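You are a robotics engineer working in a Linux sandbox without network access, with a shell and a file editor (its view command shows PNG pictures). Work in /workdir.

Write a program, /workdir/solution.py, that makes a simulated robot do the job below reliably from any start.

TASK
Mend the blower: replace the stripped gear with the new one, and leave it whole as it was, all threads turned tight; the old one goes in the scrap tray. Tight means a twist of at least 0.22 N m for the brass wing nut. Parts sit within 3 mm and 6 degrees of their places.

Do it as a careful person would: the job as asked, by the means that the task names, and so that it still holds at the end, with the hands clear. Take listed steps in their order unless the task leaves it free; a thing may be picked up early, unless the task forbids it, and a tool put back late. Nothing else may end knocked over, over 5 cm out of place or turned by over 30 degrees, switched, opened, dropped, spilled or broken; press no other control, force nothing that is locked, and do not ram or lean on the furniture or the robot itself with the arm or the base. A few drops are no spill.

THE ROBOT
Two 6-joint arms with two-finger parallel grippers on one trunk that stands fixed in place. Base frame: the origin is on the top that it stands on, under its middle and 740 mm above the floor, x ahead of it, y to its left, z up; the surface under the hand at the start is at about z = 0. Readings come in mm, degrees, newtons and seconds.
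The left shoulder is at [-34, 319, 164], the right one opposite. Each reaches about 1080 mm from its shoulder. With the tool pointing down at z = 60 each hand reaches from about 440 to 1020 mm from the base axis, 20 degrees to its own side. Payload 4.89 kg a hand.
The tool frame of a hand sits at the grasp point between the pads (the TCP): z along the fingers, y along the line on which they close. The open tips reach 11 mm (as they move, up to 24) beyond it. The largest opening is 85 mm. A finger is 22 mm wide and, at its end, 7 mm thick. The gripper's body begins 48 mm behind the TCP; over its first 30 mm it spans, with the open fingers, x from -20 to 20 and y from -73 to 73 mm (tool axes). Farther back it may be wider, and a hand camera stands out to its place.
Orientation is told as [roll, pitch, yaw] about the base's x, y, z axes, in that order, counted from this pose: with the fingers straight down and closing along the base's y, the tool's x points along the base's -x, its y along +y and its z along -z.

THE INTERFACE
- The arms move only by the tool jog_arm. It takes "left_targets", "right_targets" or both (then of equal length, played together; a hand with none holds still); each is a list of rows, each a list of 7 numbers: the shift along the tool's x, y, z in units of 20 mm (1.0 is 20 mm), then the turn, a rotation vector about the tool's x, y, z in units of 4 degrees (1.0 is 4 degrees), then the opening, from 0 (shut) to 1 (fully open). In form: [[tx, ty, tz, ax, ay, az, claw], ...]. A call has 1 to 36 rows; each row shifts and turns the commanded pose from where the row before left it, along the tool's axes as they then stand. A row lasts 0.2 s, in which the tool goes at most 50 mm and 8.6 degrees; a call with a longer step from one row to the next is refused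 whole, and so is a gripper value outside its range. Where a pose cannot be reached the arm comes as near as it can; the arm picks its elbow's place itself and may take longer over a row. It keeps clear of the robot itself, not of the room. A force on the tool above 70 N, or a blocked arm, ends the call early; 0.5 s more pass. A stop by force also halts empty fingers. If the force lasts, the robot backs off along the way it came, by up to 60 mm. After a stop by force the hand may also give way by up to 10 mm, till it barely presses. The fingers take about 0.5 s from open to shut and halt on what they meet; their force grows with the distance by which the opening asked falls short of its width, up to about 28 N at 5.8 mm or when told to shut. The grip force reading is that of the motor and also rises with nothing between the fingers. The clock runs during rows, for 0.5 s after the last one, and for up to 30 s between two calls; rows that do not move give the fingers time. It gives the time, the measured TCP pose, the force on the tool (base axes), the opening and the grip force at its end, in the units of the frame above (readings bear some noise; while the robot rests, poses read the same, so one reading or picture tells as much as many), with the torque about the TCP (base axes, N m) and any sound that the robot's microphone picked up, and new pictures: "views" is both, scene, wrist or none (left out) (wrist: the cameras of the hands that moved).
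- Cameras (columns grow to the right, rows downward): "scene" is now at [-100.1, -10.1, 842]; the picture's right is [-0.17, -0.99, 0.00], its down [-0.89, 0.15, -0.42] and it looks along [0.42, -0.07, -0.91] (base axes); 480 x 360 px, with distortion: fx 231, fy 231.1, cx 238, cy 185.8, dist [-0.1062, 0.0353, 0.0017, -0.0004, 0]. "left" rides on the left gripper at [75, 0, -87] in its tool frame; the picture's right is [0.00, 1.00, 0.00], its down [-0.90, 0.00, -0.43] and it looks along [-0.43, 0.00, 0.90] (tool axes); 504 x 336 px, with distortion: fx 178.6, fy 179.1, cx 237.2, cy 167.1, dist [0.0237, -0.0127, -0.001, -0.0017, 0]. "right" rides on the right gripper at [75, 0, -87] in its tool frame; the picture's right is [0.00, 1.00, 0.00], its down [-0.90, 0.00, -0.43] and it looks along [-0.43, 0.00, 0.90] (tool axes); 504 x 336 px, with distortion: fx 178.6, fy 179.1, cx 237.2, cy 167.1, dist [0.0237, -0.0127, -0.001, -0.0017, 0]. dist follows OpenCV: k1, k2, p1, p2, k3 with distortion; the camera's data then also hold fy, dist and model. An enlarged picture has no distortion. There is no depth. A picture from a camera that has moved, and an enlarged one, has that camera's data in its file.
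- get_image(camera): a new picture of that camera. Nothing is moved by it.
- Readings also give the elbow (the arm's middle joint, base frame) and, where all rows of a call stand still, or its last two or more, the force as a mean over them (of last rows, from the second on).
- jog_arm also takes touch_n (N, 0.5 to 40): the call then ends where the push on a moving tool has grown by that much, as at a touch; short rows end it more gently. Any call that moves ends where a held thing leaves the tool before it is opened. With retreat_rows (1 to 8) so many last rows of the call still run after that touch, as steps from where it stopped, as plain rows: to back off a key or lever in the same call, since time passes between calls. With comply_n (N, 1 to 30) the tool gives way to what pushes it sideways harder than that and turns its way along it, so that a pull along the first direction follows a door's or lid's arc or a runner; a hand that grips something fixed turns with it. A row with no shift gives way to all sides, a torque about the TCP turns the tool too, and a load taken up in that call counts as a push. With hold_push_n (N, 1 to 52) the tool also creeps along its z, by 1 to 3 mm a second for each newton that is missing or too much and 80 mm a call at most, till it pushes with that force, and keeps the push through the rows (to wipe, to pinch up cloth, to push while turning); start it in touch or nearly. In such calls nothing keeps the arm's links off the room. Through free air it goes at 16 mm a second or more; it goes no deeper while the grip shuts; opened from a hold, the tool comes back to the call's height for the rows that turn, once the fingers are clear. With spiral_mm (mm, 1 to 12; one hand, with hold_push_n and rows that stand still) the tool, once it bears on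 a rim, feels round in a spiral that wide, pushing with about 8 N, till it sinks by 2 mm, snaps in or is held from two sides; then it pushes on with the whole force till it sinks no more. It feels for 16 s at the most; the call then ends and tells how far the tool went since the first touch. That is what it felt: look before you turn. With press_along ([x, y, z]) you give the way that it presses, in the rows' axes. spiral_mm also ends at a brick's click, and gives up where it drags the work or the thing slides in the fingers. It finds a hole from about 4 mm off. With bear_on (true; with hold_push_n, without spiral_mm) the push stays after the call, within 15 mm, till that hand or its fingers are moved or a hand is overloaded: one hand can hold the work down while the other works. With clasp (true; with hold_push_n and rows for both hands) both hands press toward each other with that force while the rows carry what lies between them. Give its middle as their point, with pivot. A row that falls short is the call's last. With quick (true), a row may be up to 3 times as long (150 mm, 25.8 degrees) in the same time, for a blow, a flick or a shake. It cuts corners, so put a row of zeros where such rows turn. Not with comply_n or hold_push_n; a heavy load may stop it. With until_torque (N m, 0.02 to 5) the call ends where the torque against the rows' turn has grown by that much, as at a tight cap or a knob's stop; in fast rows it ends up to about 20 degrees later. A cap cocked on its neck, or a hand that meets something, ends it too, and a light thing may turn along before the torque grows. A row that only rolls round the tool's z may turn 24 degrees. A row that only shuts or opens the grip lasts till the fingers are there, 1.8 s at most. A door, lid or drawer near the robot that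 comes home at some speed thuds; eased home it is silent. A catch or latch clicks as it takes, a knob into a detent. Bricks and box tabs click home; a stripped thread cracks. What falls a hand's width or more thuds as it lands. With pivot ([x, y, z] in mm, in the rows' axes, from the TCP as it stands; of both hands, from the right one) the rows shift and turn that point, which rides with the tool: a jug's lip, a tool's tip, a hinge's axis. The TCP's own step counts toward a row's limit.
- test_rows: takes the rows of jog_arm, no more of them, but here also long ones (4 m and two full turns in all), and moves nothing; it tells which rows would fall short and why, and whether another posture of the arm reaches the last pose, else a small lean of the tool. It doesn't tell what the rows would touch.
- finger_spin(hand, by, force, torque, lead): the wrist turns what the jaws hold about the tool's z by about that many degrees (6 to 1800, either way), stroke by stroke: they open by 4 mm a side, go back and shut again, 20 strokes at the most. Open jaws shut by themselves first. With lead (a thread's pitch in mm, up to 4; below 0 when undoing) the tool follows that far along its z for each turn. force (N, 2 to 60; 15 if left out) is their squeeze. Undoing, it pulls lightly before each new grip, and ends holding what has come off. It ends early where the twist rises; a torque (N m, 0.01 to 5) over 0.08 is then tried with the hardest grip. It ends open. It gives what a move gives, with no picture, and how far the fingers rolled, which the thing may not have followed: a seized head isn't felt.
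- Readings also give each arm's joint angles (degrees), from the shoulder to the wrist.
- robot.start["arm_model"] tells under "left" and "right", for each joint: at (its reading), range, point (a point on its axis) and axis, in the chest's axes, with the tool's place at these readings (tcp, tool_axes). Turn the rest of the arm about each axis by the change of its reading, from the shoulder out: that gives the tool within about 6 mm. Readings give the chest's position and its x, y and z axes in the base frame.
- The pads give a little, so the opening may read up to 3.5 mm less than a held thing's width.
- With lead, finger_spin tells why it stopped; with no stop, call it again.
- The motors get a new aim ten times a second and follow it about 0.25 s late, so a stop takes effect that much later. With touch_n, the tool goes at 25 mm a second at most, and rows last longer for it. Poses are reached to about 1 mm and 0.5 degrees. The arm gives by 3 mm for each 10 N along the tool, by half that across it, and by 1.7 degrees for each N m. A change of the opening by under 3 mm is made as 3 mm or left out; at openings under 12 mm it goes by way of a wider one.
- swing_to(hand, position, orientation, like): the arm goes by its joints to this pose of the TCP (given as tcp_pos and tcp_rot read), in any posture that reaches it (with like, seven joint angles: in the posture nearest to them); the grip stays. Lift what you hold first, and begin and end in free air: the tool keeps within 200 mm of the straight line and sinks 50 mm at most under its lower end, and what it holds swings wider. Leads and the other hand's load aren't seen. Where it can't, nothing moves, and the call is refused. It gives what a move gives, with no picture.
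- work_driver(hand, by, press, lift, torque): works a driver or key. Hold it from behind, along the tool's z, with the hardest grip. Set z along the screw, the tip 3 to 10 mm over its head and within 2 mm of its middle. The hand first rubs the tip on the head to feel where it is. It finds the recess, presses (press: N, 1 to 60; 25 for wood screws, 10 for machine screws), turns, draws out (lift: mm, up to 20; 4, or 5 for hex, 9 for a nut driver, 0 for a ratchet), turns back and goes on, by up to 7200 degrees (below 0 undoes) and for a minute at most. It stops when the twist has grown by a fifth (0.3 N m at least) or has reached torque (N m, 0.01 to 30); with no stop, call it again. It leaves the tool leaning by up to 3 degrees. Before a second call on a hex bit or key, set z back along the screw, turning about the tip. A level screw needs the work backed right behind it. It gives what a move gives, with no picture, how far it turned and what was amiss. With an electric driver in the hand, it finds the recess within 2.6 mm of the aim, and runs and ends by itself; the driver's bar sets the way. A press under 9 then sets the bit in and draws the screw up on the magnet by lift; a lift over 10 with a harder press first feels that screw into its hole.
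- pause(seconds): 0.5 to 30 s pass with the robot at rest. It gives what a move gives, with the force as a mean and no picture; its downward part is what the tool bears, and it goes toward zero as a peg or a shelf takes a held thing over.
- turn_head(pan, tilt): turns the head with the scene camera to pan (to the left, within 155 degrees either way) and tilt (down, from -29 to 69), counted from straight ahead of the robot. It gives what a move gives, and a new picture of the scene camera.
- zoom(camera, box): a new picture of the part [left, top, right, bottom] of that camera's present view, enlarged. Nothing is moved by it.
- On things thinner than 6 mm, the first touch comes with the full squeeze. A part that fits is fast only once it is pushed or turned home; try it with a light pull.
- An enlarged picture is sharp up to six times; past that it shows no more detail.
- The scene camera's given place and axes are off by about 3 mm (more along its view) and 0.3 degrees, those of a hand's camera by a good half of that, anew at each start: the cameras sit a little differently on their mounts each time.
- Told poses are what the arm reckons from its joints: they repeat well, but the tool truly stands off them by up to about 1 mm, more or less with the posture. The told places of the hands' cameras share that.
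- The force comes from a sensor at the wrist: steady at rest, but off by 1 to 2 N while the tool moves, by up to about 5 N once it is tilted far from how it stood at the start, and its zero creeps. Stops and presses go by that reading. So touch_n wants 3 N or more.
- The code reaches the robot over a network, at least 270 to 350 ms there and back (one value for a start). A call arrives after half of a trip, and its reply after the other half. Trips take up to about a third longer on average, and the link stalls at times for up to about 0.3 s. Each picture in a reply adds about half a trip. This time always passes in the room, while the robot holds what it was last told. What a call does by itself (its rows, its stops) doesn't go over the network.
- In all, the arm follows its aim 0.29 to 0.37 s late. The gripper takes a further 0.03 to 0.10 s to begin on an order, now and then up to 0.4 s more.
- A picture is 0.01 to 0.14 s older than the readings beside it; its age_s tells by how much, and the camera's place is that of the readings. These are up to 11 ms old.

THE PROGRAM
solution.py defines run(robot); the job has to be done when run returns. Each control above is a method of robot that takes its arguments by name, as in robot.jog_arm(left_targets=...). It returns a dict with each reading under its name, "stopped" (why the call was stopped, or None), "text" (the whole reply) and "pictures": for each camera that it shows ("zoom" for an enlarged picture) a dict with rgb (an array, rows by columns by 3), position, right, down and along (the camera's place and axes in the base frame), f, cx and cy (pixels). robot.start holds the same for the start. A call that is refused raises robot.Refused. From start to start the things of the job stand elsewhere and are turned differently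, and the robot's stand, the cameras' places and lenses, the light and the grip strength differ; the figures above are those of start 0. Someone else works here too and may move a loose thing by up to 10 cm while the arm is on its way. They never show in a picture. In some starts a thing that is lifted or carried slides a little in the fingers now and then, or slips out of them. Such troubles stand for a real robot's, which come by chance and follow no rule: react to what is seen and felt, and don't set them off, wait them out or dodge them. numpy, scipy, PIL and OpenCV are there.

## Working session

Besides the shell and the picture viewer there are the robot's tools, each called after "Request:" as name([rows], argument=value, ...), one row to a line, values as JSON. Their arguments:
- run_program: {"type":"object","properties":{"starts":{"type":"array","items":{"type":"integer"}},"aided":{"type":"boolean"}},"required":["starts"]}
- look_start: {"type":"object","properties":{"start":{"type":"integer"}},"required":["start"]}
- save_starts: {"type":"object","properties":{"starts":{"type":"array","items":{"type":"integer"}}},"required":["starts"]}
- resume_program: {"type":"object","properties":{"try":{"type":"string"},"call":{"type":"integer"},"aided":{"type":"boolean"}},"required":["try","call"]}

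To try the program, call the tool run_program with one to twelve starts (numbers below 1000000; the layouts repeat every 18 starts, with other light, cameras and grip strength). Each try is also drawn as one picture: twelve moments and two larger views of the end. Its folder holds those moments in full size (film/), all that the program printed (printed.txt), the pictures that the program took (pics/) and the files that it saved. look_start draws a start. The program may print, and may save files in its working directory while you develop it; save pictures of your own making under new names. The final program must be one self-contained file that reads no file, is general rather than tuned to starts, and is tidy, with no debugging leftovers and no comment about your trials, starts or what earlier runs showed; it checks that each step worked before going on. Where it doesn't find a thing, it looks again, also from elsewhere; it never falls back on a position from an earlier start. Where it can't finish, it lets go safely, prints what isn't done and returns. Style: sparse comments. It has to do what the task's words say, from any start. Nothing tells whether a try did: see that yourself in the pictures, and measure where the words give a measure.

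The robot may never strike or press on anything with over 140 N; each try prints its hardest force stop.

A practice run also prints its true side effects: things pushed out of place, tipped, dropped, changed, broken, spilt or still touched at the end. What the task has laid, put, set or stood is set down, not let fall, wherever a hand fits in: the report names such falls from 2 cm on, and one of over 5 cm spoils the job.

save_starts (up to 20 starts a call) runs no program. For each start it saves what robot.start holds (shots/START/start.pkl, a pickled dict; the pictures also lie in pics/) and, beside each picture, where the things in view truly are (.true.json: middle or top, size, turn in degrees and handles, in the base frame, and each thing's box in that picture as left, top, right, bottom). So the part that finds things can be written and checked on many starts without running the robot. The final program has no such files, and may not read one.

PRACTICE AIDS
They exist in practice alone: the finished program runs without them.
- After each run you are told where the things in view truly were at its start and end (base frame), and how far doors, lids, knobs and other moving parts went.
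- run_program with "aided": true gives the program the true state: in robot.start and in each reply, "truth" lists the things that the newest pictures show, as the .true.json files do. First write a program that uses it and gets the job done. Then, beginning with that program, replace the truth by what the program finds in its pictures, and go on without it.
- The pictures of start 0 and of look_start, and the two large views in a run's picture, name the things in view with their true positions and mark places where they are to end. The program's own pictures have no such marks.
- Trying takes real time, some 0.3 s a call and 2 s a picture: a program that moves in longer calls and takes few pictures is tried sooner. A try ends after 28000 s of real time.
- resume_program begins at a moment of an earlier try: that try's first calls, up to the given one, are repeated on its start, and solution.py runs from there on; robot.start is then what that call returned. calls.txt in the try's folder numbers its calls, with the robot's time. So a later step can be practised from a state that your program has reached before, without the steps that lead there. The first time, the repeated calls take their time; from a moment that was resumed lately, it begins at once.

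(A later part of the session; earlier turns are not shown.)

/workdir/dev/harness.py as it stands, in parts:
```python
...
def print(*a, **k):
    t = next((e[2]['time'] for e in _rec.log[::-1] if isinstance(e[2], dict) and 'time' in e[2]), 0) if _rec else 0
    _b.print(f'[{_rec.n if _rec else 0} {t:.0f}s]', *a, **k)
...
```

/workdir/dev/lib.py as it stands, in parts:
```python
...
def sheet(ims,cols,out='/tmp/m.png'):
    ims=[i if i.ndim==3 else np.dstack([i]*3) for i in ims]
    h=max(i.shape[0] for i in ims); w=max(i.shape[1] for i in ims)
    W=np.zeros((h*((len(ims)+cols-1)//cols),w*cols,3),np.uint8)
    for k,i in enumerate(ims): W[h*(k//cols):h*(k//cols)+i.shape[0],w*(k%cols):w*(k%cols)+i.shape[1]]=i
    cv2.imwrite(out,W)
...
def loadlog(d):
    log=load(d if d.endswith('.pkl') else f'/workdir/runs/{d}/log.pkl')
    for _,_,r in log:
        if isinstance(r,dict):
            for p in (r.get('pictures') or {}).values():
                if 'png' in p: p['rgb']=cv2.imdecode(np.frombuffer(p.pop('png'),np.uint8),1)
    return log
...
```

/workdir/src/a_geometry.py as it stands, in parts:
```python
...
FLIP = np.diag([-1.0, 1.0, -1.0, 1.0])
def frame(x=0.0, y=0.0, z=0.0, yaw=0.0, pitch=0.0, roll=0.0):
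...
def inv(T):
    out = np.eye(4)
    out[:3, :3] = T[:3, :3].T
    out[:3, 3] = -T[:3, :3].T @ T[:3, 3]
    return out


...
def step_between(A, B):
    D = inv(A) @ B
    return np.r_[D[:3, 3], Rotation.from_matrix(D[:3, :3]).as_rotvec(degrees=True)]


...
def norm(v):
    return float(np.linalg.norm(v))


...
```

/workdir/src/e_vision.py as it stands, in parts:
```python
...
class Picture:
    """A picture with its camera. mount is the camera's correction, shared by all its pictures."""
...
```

View /tmp/m.png

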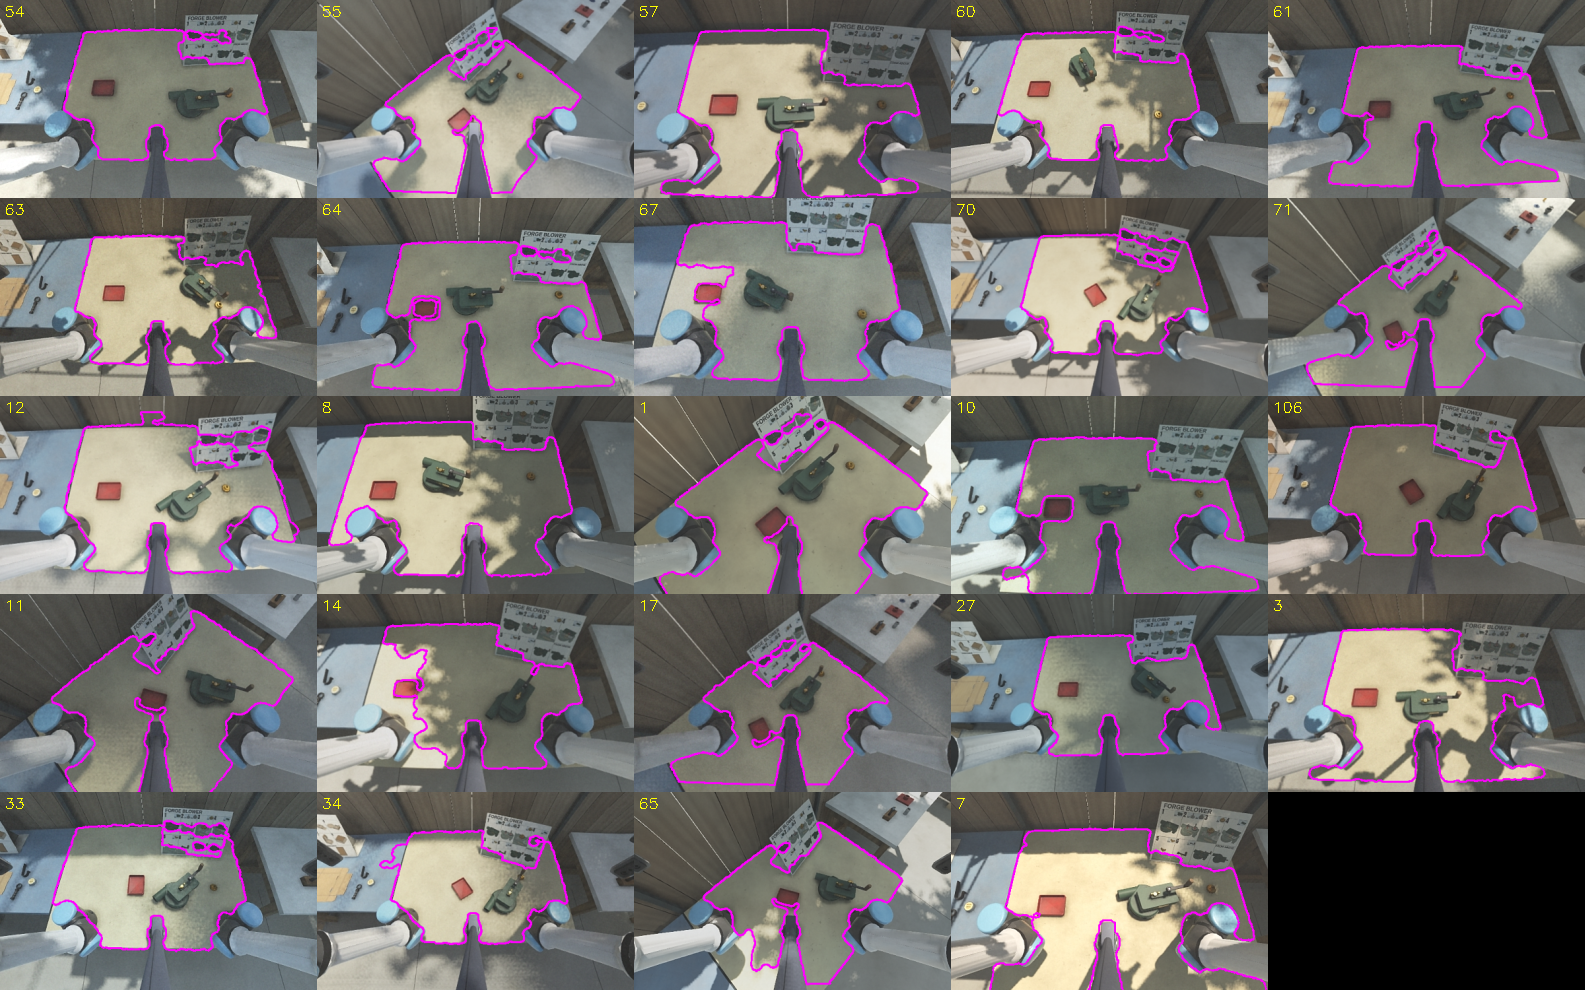

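```bash
cd /workdir/dev; python - <<'EOF'
from lib import *
L=loadlog('013_start8')
for i in range(135,143):
    n,k,r=L[i]
    print(i,n,{a:(len(b) if isinstance(b,list) else b) for a,b in k.items()},r.get('left_tcp_pos'),r.get('left_tcp_rot'),r.get('left_ft_force'),r.get('left_moment'),r.get('left_joint angles'),r['stopped'])
print(np.array(L[140][1]['left_targets'])[:2])
ims=[L[i][2]['pictures']['zoom']['rgb'][...,::-1] for i in (134,137,138)]
L=loadlog('013_start12')
ims+=[L[i][2]['pictures']['zoom']['rgb'][...,::-1] for i in (200,201,161,162,228,229)]
sheet(ims,3)
EOF
grep -E "held|lowered|set down|gripped|sight" ../runs/013_start8/printed.txt | cut -c1-150 | sed -n 5,40p
```

```text
135 test_rows {'left_targets': 11} None None None None None None
136 jog_arm {'left_targets': 19} [279.8, 492.2, 127.4] [0.1, 0.4, 9.9] [0.3, 0.4, -0.8] [-0.06, 0.04, 0.0] [-53.1, -42.4, 0.0, 148.4, 105.9, 90.3, -43.2] None
137 zoom {'camera': 'left', 'box': 4} None None None None None None
138 zoom {'camera': 'left', 'box': 4} None None None None None None
139 jog_arm {'left_targets': 5} [275.4, 491.3, 56.2] [-0.2, 0.1, 9.9] [0.2, 0.3, -1.2] [-0.06, 0.02, 0.02] [-54.7, -35.4, 0.0, 158.1, 122.6, 89.9, -44.8] None
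140 jog_arm {'left_targets': 9, 'touch_n': 4} [275.7, 491.8, 49.5] [-0.2, 0.0, 9.8] [0.9, -0.1, -1.4] [0.01, 0.13, 0.01] [-54.6, -33.9, 0.0, 158.9, 124.9, 89.9, -44.8] None
141 jog_arm {'left_targets': 6} [275.6, 491.6, 127.5] [-0.2, 0.1, 9.9] [0.5, 0.2, -2.5] [-0.04, 0.06, -0.02] [-54.6, -43.9, 0.0, 148.8, 104.6, 89.9, -44.8] None
142 jog_arm {'left_targets': 9} [275.7, 492.5, 211.5] [-0.2, 0.1, 9.8] [0.0, 0.8, -1.4] [-0.13, 0.0, -0.02] [-54.7, -46.4, 0.0, 136.9, 90.3, 89.9, -44.9] None
[[-0.   0.   0.1  0.   0.   0.   0. ]
 [-0.   0.   0.1  0.   0.   0.   0. ]]
[27 50s]   gripped crank 19.9 [0.3 1.1 0.4] [-0.06  0.15  0.01] [ 0.82 -0.47 -0.8  -0.12 -0.17  0.27]
[30 54s]   held crank [ 0.11  0.26 -0.49 -0.15 -1.03 -0.48] 0.25 0.51
[33 59s]   held crank [-1.1   0.17  0.68 -0.11  0.44  0.03] 0.45 0.68
[35 64s]   set down crank 1.2
[40 71s]   sight blower [ 0.13  0.18  0.05  0.07  0.01 -0.08] 0.53
[50 87s]   gripped wing nut 41.6 [-0.1 -3.2  3. ] [-0.05  0.09  0.  ] [-0.28 -0.51 -0.68  0.48  0.06  0.56]
[93 218s]   held wing nut [-1.76  0.01  0.79  0.26  2.98 -3.16] 0.34 0.61
[96 222s]   held wing nut [ 0.1   0.14 -0.1  -0.14  0.26 -0.13] 0.58 0.65
[98 227s]   set down wing nut 0.7
[103 235s]   sight blower [ 0.04 -0.36  0.25 -0.04 -0.01  0.08] 0.62
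[109 246s]   gripped cover 26.0 [ 0.5 -0.3  0.2] [-0.02  0.03  0.  ] [ 0.47 -0.16 -0.17  0.31  0.13  0.07]
[112 252s]   held cover [-0.53  0.44 -0.27 -0.41 -0.05  0.12] 0.21 0.67
[115 259s]   held cover [-0.35 -0.44 -0.5   0.34 -0.03 -0.02] 0.34 0.77
[117 264s]   set down cover 1.4
[122 273s]   sight blower [-0.12  0.05  0.03 -0.03  0.06 -0.19] 0.33
[131 289s]   gripped stripped gear 23.9 [-0.8  2.9  1.3] [-0.03  0.09 -0.02] [ 0.5  -0.04 -0.42 -0.12  0.27 -0.01]
[134 294s]   held stripped gear [-0.31  0.58 -0.9  -0.2  -0.34 -0.11] 0.02 0.31
[137 300s]   held stripped gear [-1.31 -0.1  -0.12  0.1   0.07 -0.03] 0.04 0.4
[138 300s]   sight scrap tray [-0.76  3.5   0.76  0.06  0.02 -0.14] 0.52
[140 307s]   set down stripped gear 7.3
```

View /tmp/m.png

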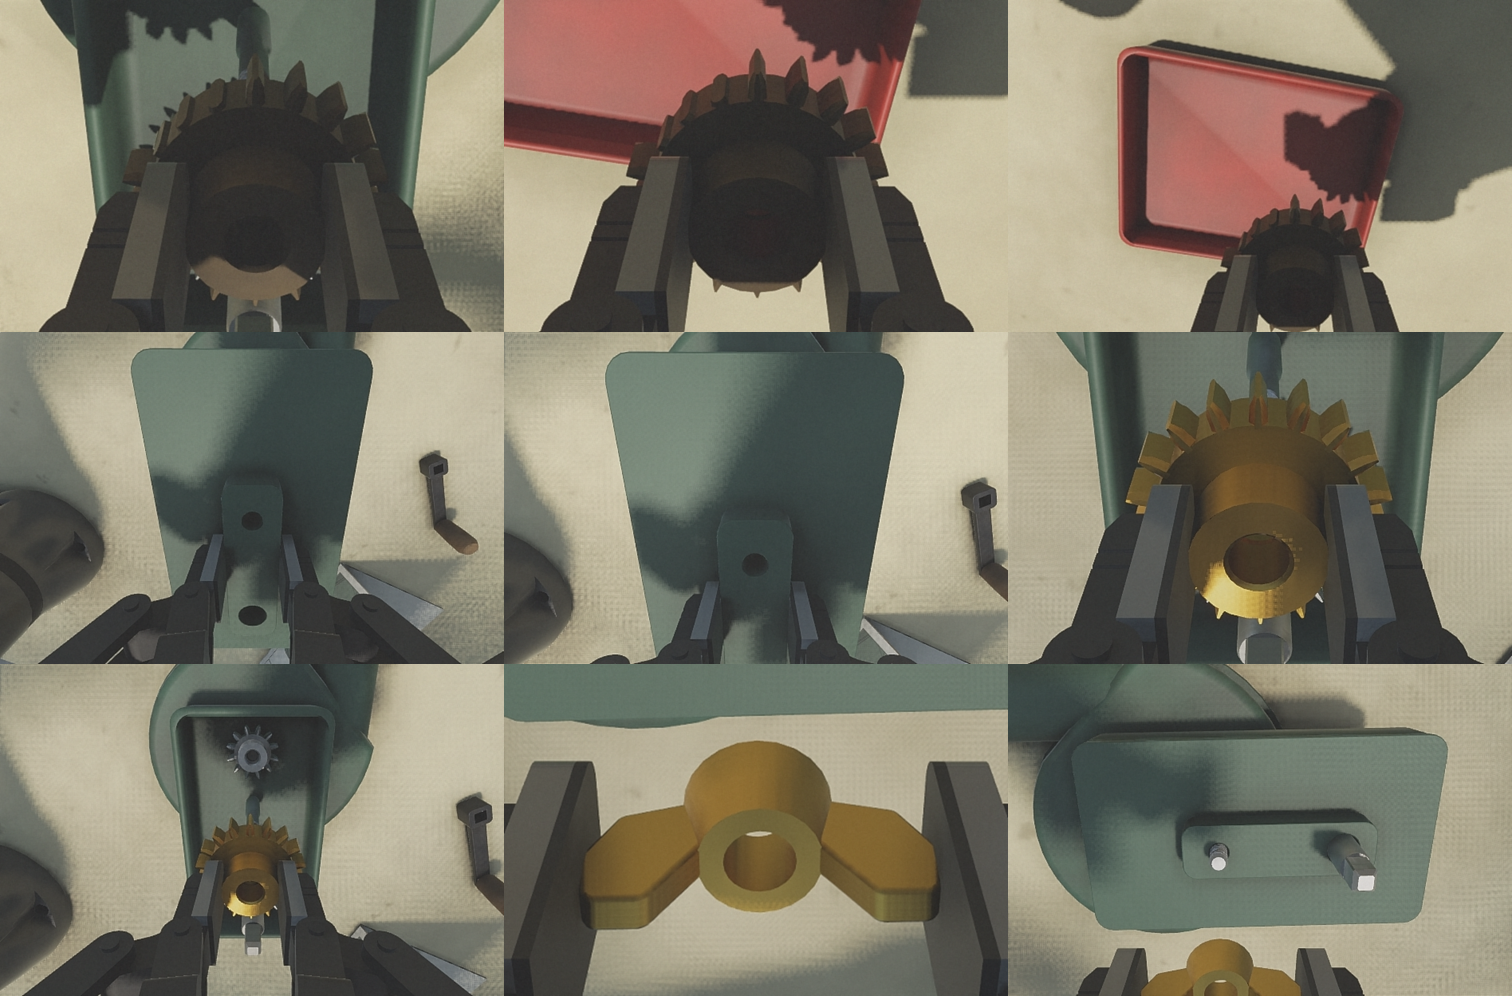

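```bash
cd /workdir/dev; python - <<'EOF'
from lib import *
L=loadlog('013_start8')
print(L[140][2]['text'][:1500]); print(L[0][2]['arm_model']['left'])
print({k:v for k,v in L[137][2]['pictures']['zoom'].items() if k!='rgb'})
for d in ('013_start8','013_start12'):
    L=loadlog(d)
    def at(r): return frame(*r['left_tcp_pos'],*r['left_tcp_rot'][::-1])@FLIP
    br=inv(at(L[0][2]))@Picture(L[0][2]['pictures']['left']).told
    out=[]
    for i,(n,k,r) in enumerate(L):
        if n=='zoom' and k['camera']=='left' and L[i-1][0]=='jog_arm':
            T=Picture(r['pictures']['zoom']).told@inv(br); s=step_between(at(L[i-1][2]),T)
            s2=step_between(T,Picture(L[i+1][2]['pictures']['zoom']).told@inv(br)) if L[i+1][0]=='zoom' else np.zeros(6)
            out.append(f'{norm(s[:3]):.2f}/{norm(s[3:]):.2f}'+(f'>{norm(s2[:3]):.2f}' if s2.any() else ''))
    print(*out)
L=loadlog('013_start12')
for i in range(143,168):
    n,k,r=L[i]
    rows=np.array(k.get('left_targets',[[0]*7]))
    print(i,n,len(rows),(rows[:,:3].sum(0)*20),(rows[:,3:6].sum(0)*4),r.get('time'),r.get('left_tcp_pos'),r.get('left_tcp_rot'),r.get('left_ft_force'))
EOF
```

```text
time: 306.8
left_tcp_pos: [275.7, 491.8, 49.5]
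left_tcp_rot: [-0.2, 0.0, 9.8]
left_ft_force: [0.9, -0.1, -1.4]
left_moment: [0.01, 0.13, 0.01]
left_finger_gap: 23.9
left_gripper_force: 27.2
left_joint angles: [-54.6, -33.9, 0.0, 158.9, 124.9, 89.9, -44.8]
left_elbow: [-71.0, 223.2, 517.1]
right_tcp_pos: [60.9, -252.6, 685.1]
right_tcp_rot: [0.1, -0.2, 36.5]
right_ft_force: [-0.2, 0.1, -0.3]
right_moment: [-0.01, -0.03, 0.02]
right_finger_gap: 85.3
right_gripper_force: 0.1
right_joint angles: [36.4, -20.2, 0.0, 42.0, 22.0, 89.9, -0.1]
right_elbow: [-62.0, -501.1, 562.9]
left joints allow a turn about the tool's z of: [130.0, 0.0]
chest position: [0.1, -0.2, 164.0]
chest axes: [[1.0, 0.0, 0.0], [0.0, 1.0, 0.0], [0.0, 0.0, 1.0]]
head pan, tilt: [0.0, 66.0]
{'at': [-32.9, -2.59, 0.0, 84.77, 82.21, 90.04, -32.89], 'range': [[-170.0, 170.0], [-95.0, 112.0], [0.0, 0.0], [2.0, 164.0], [-66.0, 273.0], [-170.0, 170.0], [-175.0, 175.0]], 'point': [[60.0, 420.0, 0.0], [135.0, 304.1, 0.0], [135.0, 304.1, 0.0], [47.7, 403.7, 424.6], [373.8, 614.7, 477.9], [442.7, 508.0, 477.9], [526.7, 562.5, 378.0]], 'axis': [[0.0, 0.0, -1.0], [-0.5432, 0.8396, 0.0], [0.0, 0.0, 0.0], [-0.5432, 0.8396, 0.0], [0.5432, -0.8396, 0.0], [0.8396, 0.5432, 0.0005], [0.0, -0.0009, 1.0]], 'slides': [False, False, False, False, False, False, False], 'tcp': [526.7, 562.6, 235.9], 'tool_axes': [[-1.0, -0.0002, 0.0], [-0.0002, 1.0, 0.0009], [0.0, 0.0009, -1.0]]}
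{'position': array([207. , 479.5, 215.9]), 'right': array([-0.17,  0.99,  0.  ]), 'down': array([0.89, 0.15, 0.43]), 'along': array([ 0.42,  0.08, -0.91]), 'f': 717.0, 'cx': 252.3, 'cy': 92.2, 'age_s': 0.025}
1.30/0.17 0.30/0.10 0.64/0.19 0.95/0.20 1.00/0.17 0.57/0.10 0.18/0.20>0.10 0.57/0.14 0.84/0.03 0.77/0.26 0.93/0.16 0.57/0.12 1.07/0.21 1.17/0.13 0.35/0.06>0.14
0.47/0.22 0.60/0.16 0.24/0.14 0.47/0.09 0.31/0.09 0.38/0.05 1.02/0.13>0.03 0.46/0.05 0.41/0.05 0.94/0.20 0.24/0.11 0.32/0.11 0.53/0.43 0.21/0.04 0.42/0.09>0.22 0.50/0.11 0.59/0.14 0.66/0.09 0.29/0.03>0.09 0.40/0.05>0.14 0.46/0.08 0.35/0.13 0.29/0.12 0.68/0.09 0.33/0.08 0.67/0.02>0.09 0.41/0.05>0.01 0.51/0.13 0.14/0.12 0.20/0.07 0.86/0.12>0.08 0.43/0.03>0.15 0.87/0.12>0.01 0.19/0.07>0.10 0.38/0.19 0.35/0.07 0.26/0.12 0.54/0.06>0.27 0.40/0.06>0.10
143 jog_arm 6 [  0.89   0.45 -84.99] [0. 0. 0.] 304.0 [275.1, 269.4, 127.9] [0.3, 0.6, 9.5] [0.3, 0.0, -0.7]
144 test_rows 16 [-373.04 -619.55    1.12] [-0.1  -0.76 73.55] None None None None
145 jog_arm 32 [-385.63 -612.05    1.19] [-0.1  -0.76 73.55] 312.1 [296.1, -382.0, 124.4] [0.3, 0.0, -63.7] [0.7, 0.1, -0.3]
146 zoom 1 [0 0 0] [0 0 0] None None None None
147 jog_arm 5 [ 4.32  1.7  61.11] [ 0.3  -0.01  0.32] 315.2 [296.2, -377.4, 63.5] [-0.4, -0.2, -64.4] [0.1, -0.4, 0.1]
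148 zoom 1 [0 0 0] [0 0 0] None None None None
149 jog_arm 1 [ 0.32 -0.29  0.21] [-0.4   0.19 -0.28] 316.9 [295.2, -377.4, 63.4] [0.3, 0.0, -63.8] [0.5, -0.3, -0.4]
150 jog_arm 1 [-0.12  0.61  0.11] [ 0.3  -0.01  0.32] 318.0 [296.2, -377.5, 62.5] [-0.2, 0.2, -64.3] [0.3, -0.2, -0.6]
151 jog_arm 1 [ 0.41 -0.25 -0.79] [-0.2  -0.21 -0.18] 319.1 [295.9, -377.5, 63.6] [0.2, 0.0, -64.3] [0.2, -0.4, -0.4]
152 jog_arm 9 [ 0.   -0.09 25.  ] [0. 0. 0.] 321.9 [295.4, -376.8, 38.3] [0.2, 0.0, -64.3] [0.5, -0.5, 0.0]
153 jog_arm 1 [-0.57  0.17  0.01] [ 0.2  -0.01 -0.18] 323.0 [296.4, -377.7, 38.7] [0.0, -0.5, -63.8] [-0.2, 0.0, -0.1]
154 jog_arm 1 [ 0.68 -0.34  0.4 ] [0.01 0.49 0.32] 324.2 [295.6, -376.8, 38.9] [-0.2, 0.2, -64.3] [0.0, -0.3, 0.0]
155 jog_arm 1 [-0.48 -0.01  0.61] [-0.2  -0.21 -0.18] 325.3 [295.6, -377.8, 37.5] [0.2, 0.0, -64.3] [0.4, -0.3, 0.1]
156 jog_arm 1 [0. 0. 0.] [0. 0. 0.] 326.9 [295.6, -377.7, 37.7] [0.2, 0.0, -64.3] [0.4, -0.3, 0.1]
157 jog_arm 6 [  0.    0.3 -85. ] [0. 0. 0.] 329.0 [295.4, -377.3, 122.4] [0.2, 0.0, -64.3] [0.2, -0.5, -2.3]
158 zoom 1 [0 0 0] [0 0 0] None None None None
159 test_rows 9 [237.91  31.76 -53.39] [ 0.2   0.52 -9.11] None None None None
160 jog_arm 16 [237.68  33.44 -53.3 ] [ 0.2   0.52 -9.11] 334.2 [205.8, -154.5, 177.5] [0.2, 0.5, -54.9] [0.3, 0.1, -1.6]
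161 zoom 1 [0 0 0] [0 0 0] None None None None
162 zoom 1 [0 0 0] [0 0 0] None None None None
163 jog_arm 2 [-0.05  0.61 18.66] [-0.11 -0.13  0.16] 337.3 [205.9, -154.6, 159.2] [0.2, 0.5, -54.9] [0.1, 0.3, -1.8]
164 jog_arm 1 [0.24 0.66 0.36] [-0.11 -0.13  0.16] 338.4 [206.8, -153.5, 158.6] [0.2, 0.5, -55.4] [0.0, -0.3, -1.9]
165 jog_arm 1 [-0.14 -0.7  -0.25] [-0.1  -0.13 -0.34] 339.6 [205.6, -154.3, 158.2] [0.6, 0.3, -54.9] [0.3, -0.1, -1.7]
166 jog_arm 1 [-0.17  0.74 -0.64] [0.29 0.07 0.16] 340.7 [206.8, -154.1, 159.0] [-0.2, 0.1, -55.4] [0.3, -0.1, -1.8]
167 jog_arm 36 [-0.12  0.25 71.15] [0. 0. 0.] 348.8 [206.7, -153.8, 91.9] [-0.1, 0.1, -55.4] [0.4, -0.2, -1.9]
```

```bash
cd /workdir && ls . src dev runs && wc -l src/*.py && cat dev/build.py && cat dev/lib.py
```

```text
.:
dev
pics
runs
shots
solution.py
src
start0

dev:
base.py
build.py
fit_gear.py
fit_open.py
fit_top.py
harness.py
lay.pkl
lib.py
maps.py
mont.py
shapefit.py
t_busy.py
t_col.py
t_col2.py
t_find.py
t_fing.py
t_kin.py
t_leaf.py
t_leaf2.py
t_plan.py
t_survey.py
t_tab.py
teeth.py
tools.py
x_survey.py
x_survey2.py
xopen.pkl
xtop.pkl

runs:
002_start3
003_start8
004_start8
005_start8
006_start8
007_start4
008_start8
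011_start54
011_start55
011_start57
011_start60
011_start61
011_start63
011_start64
011_start65
011_start67
011_start70
011_start71
013_start12
013_start8
014_start1
014_start10
014_start106
014_start11
014_start14
014_start17
014_start27
014_start3
014_start33
014_start34
014_start65
014_start7

src:
a_geometry.py
b_shapes.py
c_parts.py
d_kinematics.py
e_vision.py
e_wtable.py
f_arm.py
g_space.py
h_bench.py
i_job.py
   69 src/a_geometry.py
  103 src/b_shapes.py
  175 src/c_parts.py
   78 src/d_kinematics.py
  177 src/e_vision.py
   70 src/e_wtable.py
  130 src/f_arm.py
  148 src/g_space.py
  221 src/h_bench.py
  301 src/i_job.py
 1472 total
"""build.py [final | dev] [extra.py] [log.pkl N]"""
import glob, sys, re
a=sys.argv[1:]
src=''.join(open(f).read() for f in sorted(glob.glob('/workdir/src/*.py')))
if a[0]=='final':
    src=''.join(l for l in src.splitlines(True) if not l.rstrip().endswith('#dbg'))
else:
    rest=a[1:]
    if rest and rest[0].endswith('.py'): src+='\n\n'+open(rest.pop(0)).read()
    src+='\nREPLAY = %r\n'%((rest[0],int(rest[1])) if rest else None,)+open('/workdir/dev/harness.py').read()
open('/workdir/solution.py','w').write(src)
compile(src,'solution.py','exec'); print(len(src.splitlines()),'lines')
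import glob, pickle, json, sys, time
for _f in sorted(glob.glob('/workdir/src/*.py')): exec(compile(open(_f).read(), _f, 'exec'))
def load(f): return pickle.load(open(f,'rb'))
def truths(i):
    T={}
    for f in glob.glob(f'/workdir/shots/{i}/pics/*.true.json'):
        for t in json.load(open(f))['things']: T[t['name']]=t
    return T
def sheet(ims,cols,out='/tmp/m.png'):
    ims=[i if i.ndim==3 else np.dstack([i]*3) for i in ims]
    h=max(i.shape[0] for i in ims); w=max(i.shape[1] for i in ims)
    W=np.zeros((h*((len(ims)+cols-1)//cols),w*cols,3),np.uint8)
    for k,i in enumerate(ims): W[h*(k//cols):h*(k//cols)+i.shape[0],w*(k%cols):w*(k%cols)+i.shape[1]]=i
    cv2.imwrite(out,W)
def overlay(p,items,up=1,gamma=0.65):
    im=cv2.resize((255*(p.rgb/max(np.percentile(p.rgb,99.5),1)).clip(0,1)**gamma).astype(np.uint8)[...,::-1],None,fx=up,fy=up,interpolation=cv2.INTER_CUBIC)
    for shape,T in items:
        _,uv,_=p.trace(shape,T,700)
        for u,v in (uv+0.5)*up-0.5: cv2.circle(im,(int(round(u)),int(round(v))),1 if up>1 else 0,(255,0,255),-1)
    return im
def label(im,t):
    im=np.ascontiguousarray(im); cv2.putText(im,t,(4,16),0,0.5,(0,255,255),1); return im
def loadlog(d):
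    log=load(d if d.endswith('.pkl') else f'/workdir/runs/{d}/log.pkl')
    for _,_,r in log:
        if isinstance(r,dict):
            for p in (r.get('pictures') or {}).values():
                if 'png' in p: p['rgb']=cv2.imdecode(np.frombuffer(p.pop('png'),np.uint8),1)
    return log
np.set_printoptions(precision=2, suppress=True, linewidth=200)
```

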